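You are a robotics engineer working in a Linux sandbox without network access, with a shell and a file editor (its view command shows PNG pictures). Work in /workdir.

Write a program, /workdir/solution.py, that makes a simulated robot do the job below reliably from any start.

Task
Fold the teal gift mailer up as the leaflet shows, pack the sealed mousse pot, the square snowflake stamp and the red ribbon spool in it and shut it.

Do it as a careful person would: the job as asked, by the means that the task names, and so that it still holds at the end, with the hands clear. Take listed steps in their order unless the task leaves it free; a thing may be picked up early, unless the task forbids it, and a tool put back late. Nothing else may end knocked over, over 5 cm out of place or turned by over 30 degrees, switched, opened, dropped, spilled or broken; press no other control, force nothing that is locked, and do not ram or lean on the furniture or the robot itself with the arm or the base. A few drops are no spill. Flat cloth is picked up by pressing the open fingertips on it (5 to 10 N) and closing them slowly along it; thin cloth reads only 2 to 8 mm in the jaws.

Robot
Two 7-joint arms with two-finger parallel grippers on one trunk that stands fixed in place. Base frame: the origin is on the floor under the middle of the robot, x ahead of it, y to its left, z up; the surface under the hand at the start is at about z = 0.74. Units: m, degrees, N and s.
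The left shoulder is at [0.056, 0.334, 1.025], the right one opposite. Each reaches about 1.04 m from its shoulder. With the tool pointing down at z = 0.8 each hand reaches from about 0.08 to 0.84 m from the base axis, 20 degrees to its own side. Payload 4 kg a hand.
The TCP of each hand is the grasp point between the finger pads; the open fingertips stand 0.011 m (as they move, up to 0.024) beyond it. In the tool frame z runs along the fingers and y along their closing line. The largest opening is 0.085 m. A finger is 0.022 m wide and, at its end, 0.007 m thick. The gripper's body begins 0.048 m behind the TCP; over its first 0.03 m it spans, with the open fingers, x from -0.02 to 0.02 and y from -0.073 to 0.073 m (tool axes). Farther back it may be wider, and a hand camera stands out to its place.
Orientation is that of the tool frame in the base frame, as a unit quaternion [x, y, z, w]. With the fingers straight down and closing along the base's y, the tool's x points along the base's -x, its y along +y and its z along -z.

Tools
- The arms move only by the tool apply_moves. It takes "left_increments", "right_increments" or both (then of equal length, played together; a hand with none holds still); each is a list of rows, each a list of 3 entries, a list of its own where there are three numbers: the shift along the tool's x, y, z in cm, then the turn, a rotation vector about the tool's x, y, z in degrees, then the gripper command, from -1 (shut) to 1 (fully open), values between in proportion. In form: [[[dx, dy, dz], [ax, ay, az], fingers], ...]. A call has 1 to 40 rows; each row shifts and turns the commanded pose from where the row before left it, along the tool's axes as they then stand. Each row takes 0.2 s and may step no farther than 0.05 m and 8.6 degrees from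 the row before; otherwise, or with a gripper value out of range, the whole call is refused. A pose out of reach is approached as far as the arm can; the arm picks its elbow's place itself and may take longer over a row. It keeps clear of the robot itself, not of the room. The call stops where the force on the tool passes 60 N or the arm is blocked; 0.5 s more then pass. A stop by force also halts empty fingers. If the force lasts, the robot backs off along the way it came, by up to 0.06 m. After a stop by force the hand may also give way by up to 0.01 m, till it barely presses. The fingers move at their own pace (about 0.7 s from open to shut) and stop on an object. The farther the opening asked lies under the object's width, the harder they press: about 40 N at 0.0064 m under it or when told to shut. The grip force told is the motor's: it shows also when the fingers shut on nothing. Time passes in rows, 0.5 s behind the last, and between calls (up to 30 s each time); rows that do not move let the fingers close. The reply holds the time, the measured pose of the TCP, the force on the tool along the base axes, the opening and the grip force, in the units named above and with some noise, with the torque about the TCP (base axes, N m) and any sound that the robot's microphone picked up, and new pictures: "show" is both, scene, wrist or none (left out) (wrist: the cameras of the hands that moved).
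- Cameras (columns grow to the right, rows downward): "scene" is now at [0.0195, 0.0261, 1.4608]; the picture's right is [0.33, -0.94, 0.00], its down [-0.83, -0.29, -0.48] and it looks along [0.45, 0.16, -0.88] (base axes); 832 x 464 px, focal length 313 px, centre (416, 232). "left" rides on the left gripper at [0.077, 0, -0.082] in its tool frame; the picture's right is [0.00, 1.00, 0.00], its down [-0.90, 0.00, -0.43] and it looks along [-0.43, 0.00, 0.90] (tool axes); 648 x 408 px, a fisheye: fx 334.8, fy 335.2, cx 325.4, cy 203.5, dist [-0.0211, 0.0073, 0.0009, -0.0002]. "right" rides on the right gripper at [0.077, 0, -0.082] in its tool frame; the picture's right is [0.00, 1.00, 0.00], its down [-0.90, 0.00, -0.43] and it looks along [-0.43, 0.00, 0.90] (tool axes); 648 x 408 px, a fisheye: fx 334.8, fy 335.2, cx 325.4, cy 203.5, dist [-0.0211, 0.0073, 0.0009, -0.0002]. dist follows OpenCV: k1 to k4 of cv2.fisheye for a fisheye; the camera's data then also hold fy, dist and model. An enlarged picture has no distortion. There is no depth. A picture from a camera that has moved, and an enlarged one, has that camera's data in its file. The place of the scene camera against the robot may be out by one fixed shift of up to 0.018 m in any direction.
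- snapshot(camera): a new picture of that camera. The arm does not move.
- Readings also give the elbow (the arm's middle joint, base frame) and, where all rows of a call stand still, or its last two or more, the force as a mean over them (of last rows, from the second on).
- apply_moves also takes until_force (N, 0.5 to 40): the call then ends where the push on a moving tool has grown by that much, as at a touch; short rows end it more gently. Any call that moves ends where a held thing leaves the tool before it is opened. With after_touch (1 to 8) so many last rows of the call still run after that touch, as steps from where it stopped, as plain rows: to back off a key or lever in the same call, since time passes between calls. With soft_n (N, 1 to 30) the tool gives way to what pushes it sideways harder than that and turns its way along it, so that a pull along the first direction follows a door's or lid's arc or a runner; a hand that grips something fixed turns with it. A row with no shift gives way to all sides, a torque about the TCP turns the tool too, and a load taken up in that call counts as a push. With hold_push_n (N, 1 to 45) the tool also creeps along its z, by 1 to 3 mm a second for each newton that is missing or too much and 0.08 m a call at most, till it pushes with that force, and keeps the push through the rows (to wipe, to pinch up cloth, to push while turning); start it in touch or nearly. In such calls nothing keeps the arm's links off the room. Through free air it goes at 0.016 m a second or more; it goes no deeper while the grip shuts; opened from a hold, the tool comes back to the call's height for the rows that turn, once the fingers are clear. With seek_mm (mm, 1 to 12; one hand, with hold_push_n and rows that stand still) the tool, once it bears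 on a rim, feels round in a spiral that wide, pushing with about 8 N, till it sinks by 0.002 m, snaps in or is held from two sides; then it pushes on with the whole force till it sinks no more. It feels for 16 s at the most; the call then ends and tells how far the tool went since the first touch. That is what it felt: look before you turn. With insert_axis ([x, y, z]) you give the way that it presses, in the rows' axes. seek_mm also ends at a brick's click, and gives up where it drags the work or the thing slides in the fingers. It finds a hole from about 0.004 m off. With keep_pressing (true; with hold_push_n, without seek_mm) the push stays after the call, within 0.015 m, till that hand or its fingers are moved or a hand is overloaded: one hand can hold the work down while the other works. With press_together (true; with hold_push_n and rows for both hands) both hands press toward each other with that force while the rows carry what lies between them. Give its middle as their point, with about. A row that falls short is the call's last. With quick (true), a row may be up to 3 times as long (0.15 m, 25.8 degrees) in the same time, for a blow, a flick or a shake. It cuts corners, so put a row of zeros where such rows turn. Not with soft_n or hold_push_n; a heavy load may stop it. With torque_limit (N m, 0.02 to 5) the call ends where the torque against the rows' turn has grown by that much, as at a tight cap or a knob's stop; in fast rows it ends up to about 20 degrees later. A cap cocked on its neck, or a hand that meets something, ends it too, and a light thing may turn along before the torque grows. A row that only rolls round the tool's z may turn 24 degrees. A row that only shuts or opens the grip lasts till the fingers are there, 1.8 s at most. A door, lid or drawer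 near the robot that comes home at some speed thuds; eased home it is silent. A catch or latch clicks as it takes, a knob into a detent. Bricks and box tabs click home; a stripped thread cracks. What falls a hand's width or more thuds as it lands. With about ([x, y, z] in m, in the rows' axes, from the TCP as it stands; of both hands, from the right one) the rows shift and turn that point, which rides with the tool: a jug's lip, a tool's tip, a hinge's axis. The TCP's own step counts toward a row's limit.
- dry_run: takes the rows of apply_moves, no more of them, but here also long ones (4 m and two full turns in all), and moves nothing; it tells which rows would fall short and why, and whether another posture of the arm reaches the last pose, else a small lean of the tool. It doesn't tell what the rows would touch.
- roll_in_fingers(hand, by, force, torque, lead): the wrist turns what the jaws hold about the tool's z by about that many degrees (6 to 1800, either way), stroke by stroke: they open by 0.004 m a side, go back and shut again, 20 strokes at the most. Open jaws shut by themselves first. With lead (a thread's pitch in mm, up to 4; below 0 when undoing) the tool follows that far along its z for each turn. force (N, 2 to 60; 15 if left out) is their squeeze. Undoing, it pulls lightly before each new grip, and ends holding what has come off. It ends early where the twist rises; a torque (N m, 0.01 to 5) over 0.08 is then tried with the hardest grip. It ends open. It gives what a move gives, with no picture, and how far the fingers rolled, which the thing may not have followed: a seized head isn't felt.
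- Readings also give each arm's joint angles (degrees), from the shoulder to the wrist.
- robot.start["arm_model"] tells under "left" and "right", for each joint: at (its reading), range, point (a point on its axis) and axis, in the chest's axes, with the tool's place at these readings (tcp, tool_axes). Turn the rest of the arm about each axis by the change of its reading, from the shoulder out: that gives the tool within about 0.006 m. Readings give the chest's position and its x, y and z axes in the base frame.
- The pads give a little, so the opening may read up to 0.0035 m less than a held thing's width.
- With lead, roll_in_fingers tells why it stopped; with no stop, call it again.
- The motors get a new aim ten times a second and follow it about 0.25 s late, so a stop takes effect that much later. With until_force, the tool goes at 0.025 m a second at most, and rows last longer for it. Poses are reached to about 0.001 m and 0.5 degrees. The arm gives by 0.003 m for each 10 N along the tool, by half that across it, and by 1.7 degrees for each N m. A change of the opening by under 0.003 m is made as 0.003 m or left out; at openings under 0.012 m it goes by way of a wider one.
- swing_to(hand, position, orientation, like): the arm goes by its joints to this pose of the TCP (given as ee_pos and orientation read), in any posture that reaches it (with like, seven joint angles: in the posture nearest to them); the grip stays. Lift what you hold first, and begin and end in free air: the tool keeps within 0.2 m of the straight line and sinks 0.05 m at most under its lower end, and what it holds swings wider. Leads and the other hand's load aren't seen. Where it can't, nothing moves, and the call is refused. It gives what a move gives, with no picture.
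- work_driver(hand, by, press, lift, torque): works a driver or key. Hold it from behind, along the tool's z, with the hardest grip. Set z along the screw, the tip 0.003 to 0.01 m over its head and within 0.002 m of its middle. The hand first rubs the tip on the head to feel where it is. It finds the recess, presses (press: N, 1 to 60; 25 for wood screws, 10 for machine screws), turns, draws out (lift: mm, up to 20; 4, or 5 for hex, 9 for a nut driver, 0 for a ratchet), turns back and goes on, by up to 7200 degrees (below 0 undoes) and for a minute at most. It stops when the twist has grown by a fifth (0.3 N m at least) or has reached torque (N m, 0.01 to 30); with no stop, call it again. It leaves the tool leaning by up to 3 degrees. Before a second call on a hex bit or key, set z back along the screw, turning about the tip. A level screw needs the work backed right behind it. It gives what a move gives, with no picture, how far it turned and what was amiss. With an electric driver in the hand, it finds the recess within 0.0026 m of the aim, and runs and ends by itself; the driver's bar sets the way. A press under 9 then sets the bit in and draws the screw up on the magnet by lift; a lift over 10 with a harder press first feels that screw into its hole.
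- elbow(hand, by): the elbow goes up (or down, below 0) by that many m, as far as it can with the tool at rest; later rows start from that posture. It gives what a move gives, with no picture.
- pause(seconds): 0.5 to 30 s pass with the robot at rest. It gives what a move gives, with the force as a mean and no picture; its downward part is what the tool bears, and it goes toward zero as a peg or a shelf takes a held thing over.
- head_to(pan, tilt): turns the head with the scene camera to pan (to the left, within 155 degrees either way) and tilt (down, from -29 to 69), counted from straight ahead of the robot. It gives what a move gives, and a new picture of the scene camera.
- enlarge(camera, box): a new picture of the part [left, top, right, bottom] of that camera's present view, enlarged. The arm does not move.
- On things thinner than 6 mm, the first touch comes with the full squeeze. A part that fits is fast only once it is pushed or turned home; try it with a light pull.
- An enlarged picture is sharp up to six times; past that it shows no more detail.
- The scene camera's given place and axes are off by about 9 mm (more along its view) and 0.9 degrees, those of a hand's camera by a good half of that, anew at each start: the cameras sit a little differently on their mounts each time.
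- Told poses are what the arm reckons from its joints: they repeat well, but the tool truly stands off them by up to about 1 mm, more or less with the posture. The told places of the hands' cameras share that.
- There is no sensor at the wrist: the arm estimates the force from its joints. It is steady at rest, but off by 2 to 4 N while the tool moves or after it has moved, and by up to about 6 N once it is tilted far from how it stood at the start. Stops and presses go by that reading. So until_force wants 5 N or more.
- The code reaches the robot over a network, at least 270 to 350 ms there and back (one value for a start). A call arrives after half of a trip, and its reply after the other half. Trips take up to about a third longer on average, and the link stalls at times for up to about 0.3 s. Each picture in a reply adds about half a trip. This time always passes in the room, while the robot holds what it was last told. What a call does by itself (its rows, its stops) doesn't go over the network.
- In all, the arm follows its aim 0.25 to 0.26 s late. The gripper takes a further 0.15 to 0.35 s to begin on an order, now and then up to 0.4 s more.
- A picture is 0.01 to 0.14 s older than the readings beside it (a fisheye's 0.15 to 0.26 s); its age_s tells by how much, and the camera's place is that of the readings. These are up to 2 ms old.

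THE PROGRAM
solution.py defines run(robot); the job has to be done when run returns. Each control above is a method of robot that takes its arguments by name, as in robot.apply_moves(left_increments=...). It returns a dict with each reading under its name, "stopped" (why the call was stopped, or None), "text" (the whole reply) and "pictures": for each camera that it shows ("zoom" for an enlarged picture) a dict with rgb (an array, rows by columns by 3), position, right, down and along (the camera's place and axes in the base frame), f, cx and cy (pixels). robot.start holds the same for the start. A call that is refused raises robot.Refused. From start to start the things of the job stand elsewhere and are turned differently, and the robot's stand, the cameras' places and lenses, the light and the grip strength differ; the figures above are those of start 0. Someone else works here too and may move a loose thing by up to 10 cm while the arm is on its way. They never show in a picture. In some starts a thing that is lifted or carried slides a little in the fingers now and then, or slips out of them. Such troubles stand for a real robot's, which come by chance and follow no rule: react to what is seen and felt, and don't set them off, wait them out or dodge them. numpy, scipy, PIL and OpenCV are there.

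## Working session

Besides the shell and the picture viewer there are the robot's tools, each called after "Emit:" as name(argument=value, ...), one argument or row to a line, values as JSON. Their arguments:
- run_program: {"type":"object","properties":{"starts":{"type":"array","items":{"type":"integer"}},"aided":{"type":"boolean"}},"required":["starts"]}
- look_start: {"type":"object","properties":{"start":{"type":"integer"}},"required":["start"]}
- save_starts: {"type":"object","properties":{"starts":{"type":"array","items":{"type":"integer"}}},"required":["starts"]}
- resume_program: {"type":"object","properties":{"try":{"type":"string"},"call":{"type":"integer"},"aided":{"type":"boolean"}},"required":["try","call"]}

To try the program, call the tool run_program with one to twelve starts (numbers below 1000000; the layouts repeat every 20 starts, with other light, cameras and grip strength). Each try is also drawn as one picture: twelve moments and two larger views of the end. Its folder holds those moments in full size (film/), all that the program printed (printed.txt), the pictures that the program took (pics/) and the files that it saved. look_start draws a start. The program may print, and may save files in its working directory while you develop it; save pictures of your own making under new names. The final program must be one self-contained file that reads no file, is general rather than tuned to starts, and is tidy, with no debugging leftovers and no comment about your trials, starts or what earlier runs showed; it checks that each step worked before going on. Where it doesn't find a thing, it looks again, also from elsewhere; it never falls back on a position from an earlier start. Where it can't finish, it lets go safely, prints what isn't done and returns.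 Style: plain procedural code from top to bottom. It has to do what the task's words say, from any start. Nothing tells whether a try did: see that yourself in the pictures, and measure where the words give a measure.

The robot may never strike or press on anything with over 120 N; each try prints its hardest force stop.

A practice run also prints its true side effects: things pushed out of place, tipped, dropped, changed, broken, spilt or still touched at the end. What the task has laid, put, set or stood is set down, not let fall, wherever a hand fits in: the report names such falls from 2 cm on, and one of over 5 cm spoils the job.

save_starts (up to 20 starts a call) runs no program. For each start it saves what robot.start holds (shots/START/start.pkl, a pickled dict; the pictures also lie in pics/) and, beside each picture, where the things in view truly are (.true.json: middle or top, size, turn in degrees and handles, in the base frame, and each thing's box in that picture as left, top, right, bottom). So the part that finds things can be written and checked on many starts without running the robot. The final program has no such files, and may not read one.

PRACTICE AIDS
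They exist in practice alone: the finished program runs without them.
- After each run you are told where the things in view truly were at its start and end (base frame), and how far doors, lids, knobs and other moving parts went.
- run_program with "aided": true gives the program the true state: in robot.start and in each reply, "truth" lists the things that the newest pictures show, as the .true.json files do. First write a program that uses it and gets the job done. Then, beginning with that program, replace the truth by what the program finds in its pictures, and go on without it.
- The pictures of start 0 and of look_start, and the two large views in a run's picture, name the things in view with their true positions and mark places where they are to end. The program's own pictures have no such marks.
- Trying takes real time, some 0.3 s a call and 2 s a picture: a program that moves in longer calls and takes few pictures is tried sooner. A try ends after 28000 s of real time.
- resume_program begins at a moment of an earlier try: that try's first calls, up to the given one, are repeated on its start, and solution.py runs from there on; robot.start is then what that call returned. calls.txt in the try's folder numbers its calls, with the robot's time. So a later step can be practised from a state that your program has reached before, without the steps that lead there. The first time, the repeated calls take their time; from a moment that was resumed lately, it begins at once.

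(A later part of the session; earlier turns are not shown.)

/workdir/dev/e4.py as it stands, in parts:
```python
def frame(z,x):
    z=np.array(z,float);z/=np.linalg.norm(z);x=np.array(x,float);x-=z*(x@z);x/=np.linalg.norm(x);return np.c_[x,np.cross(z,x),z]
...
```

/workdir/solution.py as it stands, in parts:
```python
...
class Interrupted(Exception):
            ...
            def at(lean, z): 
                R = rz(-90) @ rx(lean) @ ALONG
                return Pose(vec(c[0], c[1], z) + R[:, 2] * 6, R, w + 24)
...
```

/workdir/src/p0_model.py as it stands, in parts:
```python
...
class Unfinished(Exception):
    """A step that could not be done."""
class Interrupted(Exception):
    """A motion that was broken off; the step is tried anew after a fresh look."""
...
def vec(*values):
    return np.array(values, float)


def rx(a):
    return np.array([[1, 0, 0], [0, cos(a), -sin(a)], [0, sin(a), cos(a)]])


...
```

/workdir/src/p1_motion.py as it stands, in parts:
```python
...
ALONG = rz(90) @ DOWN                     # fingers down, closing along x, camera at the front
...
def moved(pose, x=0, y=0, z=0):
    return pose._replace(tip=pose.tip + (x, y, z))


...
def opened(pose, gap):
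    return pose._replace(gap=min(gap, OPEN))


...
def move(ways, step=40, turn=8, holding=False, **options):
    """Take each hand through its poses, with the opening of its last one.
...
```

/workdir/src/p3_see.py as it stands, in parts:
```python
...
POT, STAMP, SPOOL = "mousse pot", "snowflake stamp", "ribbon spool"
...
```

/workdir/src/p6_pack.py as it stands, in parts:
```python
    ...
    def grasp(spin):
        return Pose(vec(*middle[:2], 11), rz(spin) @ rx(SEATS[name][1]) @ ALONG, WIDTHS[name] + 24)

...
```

```bash
cd /workdir/src; cat > /tmp/ex.py <<'EOF'
DROPS = {POT: [(58, -28)], STAMP: [(0, -10)], SPOOL: [(-20, 25)]}
_carry = carry
def carry(grasp, rest, height):
    name = inspect.stack()[1].frame.f_locals["name"]
    if DROPS[name]:
        x, y = DROPS[name].pop(0); at = grasp._replace(tip=vec(x, y, 89), axes=rx(8) @ ALONG)
        move({1: [moved(grasp, z=78), at]}, step=30); move({1: opened(at, at.gap + 10)}); raise Interrupted("dev drop")
    _carry(grasp, rest, height)
def fold_tuck(most): raise Unfinished("test")
EOF
EXTRA=/tmp/ex.py python3 rs.py 51 15 191 slide_home set_down
```

```text
built 543.98 158.66
```

Emit:
resume_program(
  try="051_start15",
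  call=191,
  aided=true,
)

```text
start 15: the program ran to its end; ended at 676 s after 112 calls; force stops 0; side effects: sampler stamp was dropped, not set down; square snowflake stamp was let fall 7 cm into its place; picture: runs/054_start15/film.png
truly, at the start (base frame, m): teal gift mailer middle [0.403, 0.125, 0.741], turned -99.0 degrees; sealed mousse pot middle [0.315, -0.146, 0.752], turned -93.0 degrees; teal gift mailer inside top [0.407, 0.125, 0.743], turned -99.0 degrees; square snowflake stamp middle [0.387, -0.13, 0.752], turned -108.0 degrees; red ribbon spool middle [0.484, -0.128, 0.751], turned -106.0 degrees; teal gift mailer left back ear middle [0.504, 0.225, 0.741], turned to 0.0 degrees (shut 90.0, open 0.0); teal gift mailer left outer wall middle [0.422, 0.246, 0.741], turned to -0.0 degrees (shut 90.0, open 0.0); teal gift mailer left wall top middle [0.428, 0.278, 0.741], turned to 0.0 degrees (shut 90.0, open 0.0); teal gift mailer left inner wall middle [0.433, 0.31, 0.741], turned to 0.0 degrees (shut 90.0, open 0.0); teal gift mailer left lid wing middle [0.588, 0.2, 0.741], turned to 0.0 degrees (shut 90.0, open 0.0); teal gift mailer back wall middle [0.487, 0.112, 0.741], turned to -0.0 degrees (shut 90.0, open 0.0); teal gift mailer left front ear middle [0.338, 0.252, 0.741], turned to -0.0 degrees (shut 90.0, open 0.0); teal gift mailer lid middle [0.57, 0.098, 0.741], turned to -0.0 degrees (shut 90.0, open 0.0); teal gift mailer front wall middle [0.319, 0.139, 0.741], turned to 0.0 degrees (shut 90.0, open 0.0); teal gift mailer tuck flap middle [0.649, 0.085, 0.741], turned to -0.0 degrees (shut 90.0, open 0.0); teal gift mailer right back ear middle [0.468, -0.001, 0.741], turned to 0.0 degrees (shut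 90.0, open 0.0)
truly, at the end (base frame, m): teal gift mailer middle [0.526, 0.176, 0.741], turned -90.0 degrees; sealed mousse pot middle [0.511, 0.13, 0.756], turned -79.0 degrees; teal gift mailer inside top [0.53, 0.176, 0.743], turned -90.0 degrees; square snowflake stamp middle [0.52, 0.179, 0.755], turned -89.0 degrees; red ribbon spool middle [0.484, -0.128, 0.751], turned -106.0 degrees; teal gift mailer left lid wing middle [0.584, 0.28, 0.855], turned to 1.3 degrees (shut 90.0, open 0.0); teal gift mailer right lid wing middle [0.584, 0.073, 0.855], turned to 1.2 degrees (shut 90.0, open 0.0); teal gift mailer tuck flap middle [0.586, 0.176, 0.935], turned to -0.3 degrees (shut 90.0, open 0.0); teal gift mailer left wall top middle [0.526, 0.266, 0.799], turned to 94.1 degrees (shut 90.0, open 0.0); teal gift mailer lid middle [0.584, 0.176, 0.854], turned to -0.8 degrees (shut 90.0, open 0.0); teal gift mailer right wall top middle [0.526, 0.086, 0.8], turned to 82.4 degrees (shut 90.0, open 0.0); teal gift mailer left outer wall middle [0.526, 0.27, 0.771], turned to 89.5 degrees (shut 90.0, open 0.0); teal gift mailer right outer wall middle [0.526, 0.083, 0.771], turned to 89.6 degrees (shut 90.0, open 0.0); teal gift mailer left inner wall middle [0.526, 0.263, 0.771], turned to 85.2 degrees (shut 90.0, open 0.0); teal gift mailer right inner wall middle [0.526, 0.09, 0.772], turned to 96.8 degrees (shut 90.0, open 0.0); teal gift mailer back wall middle [0.583, 0.176, 0.771], turned to 89.5 degrees (shut 90.0, open 0.0)
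truly, parts that move: teal gift mailer left back ear turns from 90 (shut) to 0 (open) degrees: 0 at the start, -1 to 158.1 on the way, 89.5 at the end; teal gift mailer left outer wall turns from 90 (shut) to 0 (open) degrees: -0 at the start, -0 to 90 on the way, 89.5 at the end; teal gift mailer left wall top turns from 90 (shut) to 0 (open) degrees: 0 at the start, 0 to 98.7 on the way, 94.1 at the end; teal gift mailer left inner wall turns from 90 (shut) to 0 (open) degrees: 0 at the start, 0 to 105.3 on the way, 85.2 at the end; teal gift mailer left lid wing turns from 90 (shut) to 0 (open) degrees: 0 at the start, 0 to 9.9 on the way, 1.3 at the end; teal gift mailer back wall turns from 90 (shut) to 0 (open) degrees: -0 at the start, -0 to 91.7 on the way, 89.5 at the end; teal gift mailer left front ear turns from 90 (shut) to 0 (open) degrees: -0 at the start, -12.4 to 162.2 on the way, 89.5 at the end; teal gift mailer lid turns from 90 (shut) to 0 (open) degrees: -0 at the start, -1.3 to 11.9 on the way, -0.8 at the end
/24 | x=529 y=165 mou[ 36. -18. 16.]t0 sno[-10. -9. 15.]t0
slide_home 273 r[-45.9 -27 125.5] F[-2 2 1] w0.0/24 | 
look 274 r[175.9 41.7 270 ] F[-1 1 -2] w84.8/0 l[-175 39.9 269.5] F[-1 2 -0] w85.2/0 | 
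[276 t613] slide_home  y=165 err[1.5 -0.3 -0.3] Rbe-4 Lbe-4 
   packed snowf [ 3.5 -7. ] (array([-0.6, -7.5, 15. ]), 0)
   snowf [ 1. -7.] 1 LYING (array([-0.6, -7.5, 15. ]), 0)
slide_home 279 r[ 5.8 -5.7 65.3] F[-1 2 0] w0.0/22 | 
  !stop 280 stopped in row 15 (right hand): the force on the tool changed by as much as was asked; the
slide_home 280 STOP stopped in row 15 (right hand): the force on the tool changed by as mu r[ 6.3 -5.2 27.4] F[-1 1 2] w0.0/22 | 
slide_home 281 r[-46 -18.6 27.5] F[ 0 3 -0] w0.0/21 | x=527 y=170 mou[ 39. -18. 16.]t0 sno[ -7. -10. 15.]t0
slide_home 282 r[-46 -28.9 126 ] F[-2 1 -0] w0.0/22 | 
look 283 r[174.9 39.3 270.2] F[-1 2 -3] w85.2/0 l[-175 39.1 270.1] F[-2 1 -2] w85.2/0 | 
[285 t635] slide_home  x=527 y=170 err[1.4 -0.2 0.0] Rbe-4 Lbe-4 
   packed snowf [ 8.9 -7. ] (array([-0.9, -7.4, 15. ]), 0)
   snowf [ 1.4 -0.9]   (array([-0.9, -7.4, 15. ]), 0)
slide_home 288 r[-0.1 -6 64.7] F[-2 3 -1] w0.0/22 | 
  !stop 289 stopped in row 14 (right hand): the force on the tool changed by as much as was asked; the
slide_home 289 STOP stopped in row 14 (right hand): the force on the tool changed by as mu r[ 0.4 -6.3 27.4] F[0 3 1] w0.0/22 | 
slide_home 290 r[-46.3 -17.2 27.6] F[-1 2 1] w0.0/23 | y=173 mou[ 43. -16. 16.]t0 sno[-3. -7. 15.]t0
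slide_home 291 r[-45.6 -27.5 126.3] F[-0 1 -0] w0.0/22 | 
look 292 r[175.8 40.1 270.3] F[-0 -1 -1] w85.2/0 l[-175.5 39.5 270 ] F[ 0 2 -1] w85.2/0 | 
[294 t654] slide_home  y=173 err[1.4 -0.2 -0.1] Rbe-4 Lbe-4 
   packed snowf [ 2.5 -6.7] (array([-0.5, -7. , 15. ]), 0)
   snowf [0.6 0.2] -1  (array([-0.5, -7. , 15. ]), 0)
slide_home 297 r[-1.3 -7.6 64.1] F[-1 1 -0] w0.0/21 | 
  !stop 298 stopped in row 14 (right hand): the force on the tool changed by as much as was asked; the
slide_home 298 STOP stopped in row 14 (right hand): the force on the tool changed by as mu r[-1.1 -7.2 27.1] F[-2 2 0] w0.0/20 | 
slide_home 299 r[-45.8 -18.3 27.3] F[-0 2 0] w0.0/22 | y=176 mou[ 42. -17. 16.]t0 sno[-7. -8. 15.]t0
slide_home 300 r[-45.6 -29 127.1] F[-2 1 -0] w0.0/22 | 
look 301 r[175.2 37.8 269.8] F[-1 2 -4] w84.8/0 l[-174.6 40.4 269.9] F[-0 2 -1] w85.2/0 | 
[303 t675] slide_home  y=176 err[1.3 -0.3 0.1] Rbe-4 Lbe-4 
   packed snowf [-0.3 -7.3] (array([-3. , -7.3, 15. ]), 0)
Not done: packing the snowflake stamp
```

```bash
cd /workdir; ls; ls src; wc -l src/*.py
```

```text
__pycache__
bak_src_1
bak_src_2
dev
pics
runs
shots
solution.py
src
start0
b.sh
dbg.py
ed.py
fake.py
off.py
p0_model.py
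p1_motion.py
p2_vision.py
p3_see.py
p4_look.py
p5_fold.py
p6_pack.py
p7_run.py
reach.py
rs.py
t_app.py
t_el.py
t_flat.py
t_items.py
t_look.py
t_map.py
t_outline.py
t_sw.py
  112 src/dbg.py
    4 src/ed.py
   68 src/fake.py
   18 src/off.py
  147 src/p0_model.py
  169 src/p1_motion.py
  146 src/p2_vision.py
  135 src/p3_see.py
  107 src/p4_look.py
  293 src/p5_fold.py
  218 src/p6_pack.py
   80 src/p7_run.py
   22 src/reach.py
   28 src/rs.py
   15 src/t_app.py
   19 src/t_el.py
   14 src/t_flat.py
   20 src/t_items.py
    8 src/t_look.py
   16 src/t_map.py
   22 src/t_outline.py
   22 src/t_sw.py
 1683 total
```

```bash
cd /workdir/src; cat p0_model.py p1_motion.py
```

```text
"""Fold the teal gift mailer, pack the pot, the stamp and the spool in it, and shut it.

Lengths are in mm and angles in degrees. The mailer's frame has its origin on the table under
the middle of the base, x to the right, y toward the lid and z up. A side is +1 (right) or -1
(left), for a hand as well as for a part of the mailer.
"""
import re
from collections import namedtuple
from contextlib import suppress

import cv2
import numpy as np
from scipy.ndimage import map_coordinates
from scipy.spatial.transform import Rotation

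TABLE = 740.0
SIDES = (1, -1)
SIDE = {1: "right", -1: "left"}


class Unfinished(Exception):
    """A step that could not be done."""


class Interrupted(Exception):
    """A motion that was broken off; the step is tried anew after a fresh look."""


# ---------------------------------------------------------------- geometry

def sin(a):
    return np.sin(np.radians(a))


def cos(a):
    return np.cos(np.radians(a))


def vec(*values):
    return np.array(values, float)


def rx(a):
    return np.array([[1, 0, 0], [0, cos(a), -sin(a)], [0, sin(a), cos(a)]])


def ry(a):
    return np.array([[cos(a), 0, sin(a)], [0, 1, 0], [-sin(a), 0, cos(a)]])


def rz(a):
    return np.array([[cos(a), -sin(a), 0], [sin(a), cos(a), 0], [0, 0, 1]])


def wrapped(angle, period=360):
    return (angle + period / 2) % period - period / 2


def mirrored(points, sx=1, sy=1):
    return [(x * sx, y * sy) for x, y in points]


def symmetric(right_half):
    return right_half + mirrored(right_half[::-1], -1)


# ---------------------------------------------------------------- the mailer

CARD = 2.5
EAR = [(90, 59.6), (139, 59.6), (142.4, 63.6), (142.4, 96.3), (118, 110.3), (90, 112.5)]
OUTER = [(93.2, -57.6), (151.2, -57.6), (151.2, 57.6), (93.2, 57.6)]
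TOP = [(151.2, -53.4), (158, -53.4), (158, 53.4), (151.2, 53.4)]
INNER = [(158, 53.4), (214.4, 50.5), (214.4, 40), (215.7, 39), (215.7, 20), (214.4, 19)]
WING = [(82, 117), (88, 118), (99.5, 124), (112.3, 135.5), (121.6, 148.4), (128.4, 160.5),
        (130.4, 170), (130.4, 199.8), (82, 217.4)]
FRONT = [(90.5, -56.5), (90.5, -114.6), (11.7, -114.6), (10, -108.8), (5.8, -104.7), (0.1, -103.4)]
TUCK = [(76.8, 224), (76.8, 253), (75.3, 261.3), (70.9, 268.5), (63.5, 273.4), (55, 275)]

# panel: (parent, x and y of its crease, outline), all as in the flat blank
PANELS = {
    "base": (None, (0, 0), symmetric([(93.2, -56.5), (93.2, 56.5)])),
    "front": ("base", (0, -56.5), symmetric(FRONT)),
    "back": ("base", (0, 56.5), symmetric([(90.5, 56.5), (90.5, 114.6)])),
    "lid": ("back", (0, 114.6), symmetric([(82.2, 114.6), (82.2, 224)])),
    "tuck": ("lid", (0, 224), symmetric(TUCK)),
}
for _s, _name in SIDE.items():
    PANELS.update({
        f"{_name} front ear": ("front", (90 * _s, 0), mirrored(EAR, _s, -1)),
        f"{_name} back ear": ("back", (90 * _s, 0), mirrored(EAR, _s)),
        f"{_name} outer": ("base", (93.2 * _s, 0), mirrored(OUTER, _s)),
        f"{_name} top": (f"{_name} outer", (151.2 * _s, 0), mirrored(TOP, _s)),
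        f"{_name} inner": (f"{_name} top", (158 * _s, 0),
                           mirrored(INNER + mirrored(INNER[::-1], 1, -1), _s)),
        f"{_name} wing": ("lid", (82 * _s, 0), mirrored(WING, _s)),
    })
FOLDS = [name for name in PANELS if name != "base"]
PLACE = ["x", "y", "yaw"]

# The mailer as last seen: its place in the base frame and the angle of each crease.
box = dict.fromkeys(PLACE + FOLDS, 0.0)


def panel_frames(state):
    """For each panel, the turn and shift that take it from the flat blank to where it is."""
    frames = {"base": (np.eye(3), np.zeros(3))}
    for name in FOLDS:
        parent, (x, y), _ = PANELS[name]
        turn = ry(-np.sign(x) * state[name]) if x else rx(np.sign(y) * state[name])
        crease = vec(x, y, CARD / 2)
        above, shift = frames[parent]
        frames[name] = (above @ turn, above @ (crease - turn @ crease) + shift)
    return frames


def to_base(points, state=box):
    return np.asarray(points, float) @ rz(state["yaw"]).T + vec(state["x"], state["y"], TABLE)


def to_box(points):
    return (np.asarray(points, float) - vec(box["x"], box["y"], TABLE)) @ rz(box["yaw"])


def off_place(goal, shift, turn):
    return (np.hypot(goal["x"] - box["x"], goal["y"] - box["y"]) > shift
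            or abs(wrapped(goal["yaw"] - box["yaw"])) > turn)


def rim(outline, gap):
    """Points along an outline, with the outward normal at each."""
    corners = np.array(outline, float)
    ahead = np.roll(corners, -1, axis=0)
    sense = np.sign(np.sum(corners[:, 0] * ahead[:, 1] - corners[:, 1] * ahead[:, 0]))
    points, normals = [], []
    for a, b in zip(corners, ahead):
        length = np.linalg.norm(b - a)
        count = int(np.ceil(length / gap))
        points += [a + (b - a) * (i + 0.5) / count for i in range(count)]
        normals += [sense * vec(b[1] - a[1], a[0] - b[0]) / length] * count
    return np.pad(points, ((0, 0), (0, 1))), np.pad(normals, ((0, 0), (0, 1)))


RIMS = {name: rim(panel[2], 4) for name, panel in PANELS.items()}

# The cut edges that face up while the mailer stands open.
UPPER_EDGES = {name: points[normals[:, 1] * np.sign(points[:, 1]) > 0.5] + (0, 0, CARD / 2)
               for name, (points, normals) in RIMS.items() if name.endswith(("front", "ear", "wing"))}


# ---------------------------------------------------------------- moving the hands

OPEN = 85.3
SHOULDER = {1: vec(56, -334), -1: vec(56, 334)}
WRIST = 330    # from the finger tips back to the wrist joint
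DOWN = np.diag([-1.0, 1.0, -1.0])
ALONG = rz(90) @ DOWN                     # fingers down, closing along x, camera at the front
ACROSS = {1: DOWN, -1: rz(180) @ DOWN}    # fingers down, closing along y, camera on the inner side
TIP_PROFILE = [(4, 0), (6.5, 2.5), (13, 7)]    # half thickness of the shut fingers, and how far up
TIP = np.array([(x, sign * y, -up) for x in (-11, 11) for sign in SIDES for y, up in TIP_PROFILE])

# The middle of the finger tips and the tool's axes, in the mailer's frame, and the opening.
Pose = namedtuple("Pose", "tip axes gap")

robot = None
readings = {}
aims = {}    # for each hand, the place and axes of the TCP as last commanded, in the base frame
gaps = {}    # and its opening
sounds = []


def call(tool, **arguments):
    reply = getattr(robot, tool)(**arguments)
    readings.update(reply)
    sounds.extend(re.findall(r"\w+", " ".join(re.findall("heard:(.*)", reply["text"]))))
    return reply


def reading(side, name):
    return np.asarray(readings[f"{SIDE[side]}_{name}"], float)


def measured(side):
    return reading(side, "ee_pos") * 1000, Rotation.from_quat(reading(side, "orientation")).as_matrix()


def beyond_tcp(gap):
    """The finger tips swing forward as they close."""
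    return np.sqrt(57.5 ** 2 - (37 - (OPEN - gap) / 2) ** 2) - 33


def tcp_of(pose):
    axes = rz(box["yaw"]) @ pose.axes
    return to_base(pose.tip) - axes[:, 2] * beyond_tcp(pose.gap), axes


def present(side):
    place, axes = aims[side]
    return Pose(to_box(place + axes[:, 2] * beyond_tcp(gaps[side])), rz(-box["yaw"]) @ axes, gaps[side])


def moved(pose, x=0, y=0, z=0):
    return pose._replace(tip=pose.tip + (x, y, z))


def inward(side, angle):
    """Fingers down, the camera turned from the front toward the inner side, which draws the elbow in."""
    return rz(-side * angle) @ ALONG


def backed(pose, distance):
    return pose._replace(tip=pose.tip - pose.axes[:, 2] * distance)


def opened(pose, gap):
    return pose._replace(gap=min(gap, OPEN))


def turned(pose, turn, about):
    return Pose(about + turn @ (pose.tip - about), turn @ pose.axes, pose.gap)


def carried(pose, state):
    """Where a pose goes if it rides along while the mailer moves to the place in state."""
    return Pose(to_box(to_base(pose.tip, state)), rz(state["yaw"] - box["yaw"]) @ pose.axes, pose.gap)


def touching(point, normal, axes):
    """The shut fingers, resting on the face through this point."""
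    return Pose(vec(*point) + vec(*normal) * (-TIP @ axes.T @ normal).max(), axes, 0)


def behind(panel, x, y, axes, angles):
    """The shut fingers against the outside of a panel, with some creases at the given angles."""
    turn, shift = panel_frames({**box, **angles})[panel]
    return touching(turn @ (x, y, 0) + shift, -turn[:, 2], axes)


def difference(a, b):
    return b[0] - a[0], Rotation.from_matrix(a[1].T @ b[1]).as_rotvec(degrees=True)


def subdivided(stations, step, turn):
    """Evenly spaced poses of the hands from their aims through the stations."""
    path, last = [], aims
    for station in stations:
        changes = {side: difference(last[side], station[side]) for side in station}
        count = max(1, *(int(np.ceil(max(np.linalg.norm(shift) / step, np.linalg.norm(spin) / turn)))
                         for shift, spin in changes.values()))
        for share in np.arange(1, count + 1) / count:
            path.append({side: (last[side][0] + shift * share, last[side][1]
                                @ Rotation.from_rotvec(spin * share, degrees=True).as_matrix())
                         for side, (shift, spin) in changes.items()})
        last = station
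    return path


def rows_for(side, path):
    rows, last = [], aims[side]
    for station in path:
        shift, spin = difference(last, station[side])
        rows.append([(shift @ last[1] / 10).tolist(), spin.tolist(), gaps[side] / OPEN * 2 - 1])
        last = station[side]
    return rows


def astray(side):
    shift, spin = difference(measured(side), aims[side])
    give = np.linalg.norm(reading(side, "force")) / 1.1
    return np.linalg.norm(shift) > 4 + give or np.linalg.norm(spin) > 6


def move(ways, step=40, turn=8, holding=False, **options):
    """Take each hand through its poses, with the opening of its last one.

    step and turn are the most that a hand does in one row. With holding, losing what the
    fingers hold breaks the motion off.
    """
    ways = {side: [way] if isinstance(way, Pose) else way for side, way in ways.items()}
    gaps.update({side: float(np.clip(way[-1].gap, 0, OPEN)) for side, way in ways.items()})
    stations = [{side: tcp_of(way[min(i, len(way) - 1)]) for side, way in ways.items()}
                for i in range(max(map(len, ways.values())))]
    setbacks = 0
    while stations:
        if 1 in ways and reading(1, "elbow")[1] < -0.37:    # a wall may stand close on the right
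            call("elbow", hand="right", by=0.1)
        path = subdivided(stations, step, turn)
        part, stations = path[:40], path[40:]
        rows = {f"{SIDE[side]}_increments": rows_for(side, part) for side in ways}
        stopped = call("apply_moves", **rows, **options)["stopped"]
        aims.update(part[-1])
        short = [side for side in ways if stopped or astray(side)]
        aims.update({side: measured(side) for side in short})
        if stopped and (holding or "left the tool" not in stopped):
            raise Interrupted(stopped)
        if short:
            setbacks += 1
            row = re.search(r"row (\d+)", stopped or "")
            stations = path[min(int(row[1]), len(part)) - 1 if row else len(part) - 1:]
        if setbacks > 3:
            raise Interrupted("a hand does not get to its place")


def wait(seconds):
    call("pause", seconds=seconds)


def withdraw():
    """Let go, and take each hand back along its fingers and then up."""
    aims.update({side: measured(side) for side in SIDES})
    low = [side for side in SIDES if present(side).tip[2] < 260]
    loose = {side: opened(present(side), gaps[side] + 20) for side in low}
    clear = {side: backed(pose, 70) for side, pose in loose.items()}
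    for ways in (loose, clear, {side: moved(pose, z=60) for side, pose in clear.items()}):
        if ways:
            with suppress(Interrupted):
                move(ways, step=20)
```

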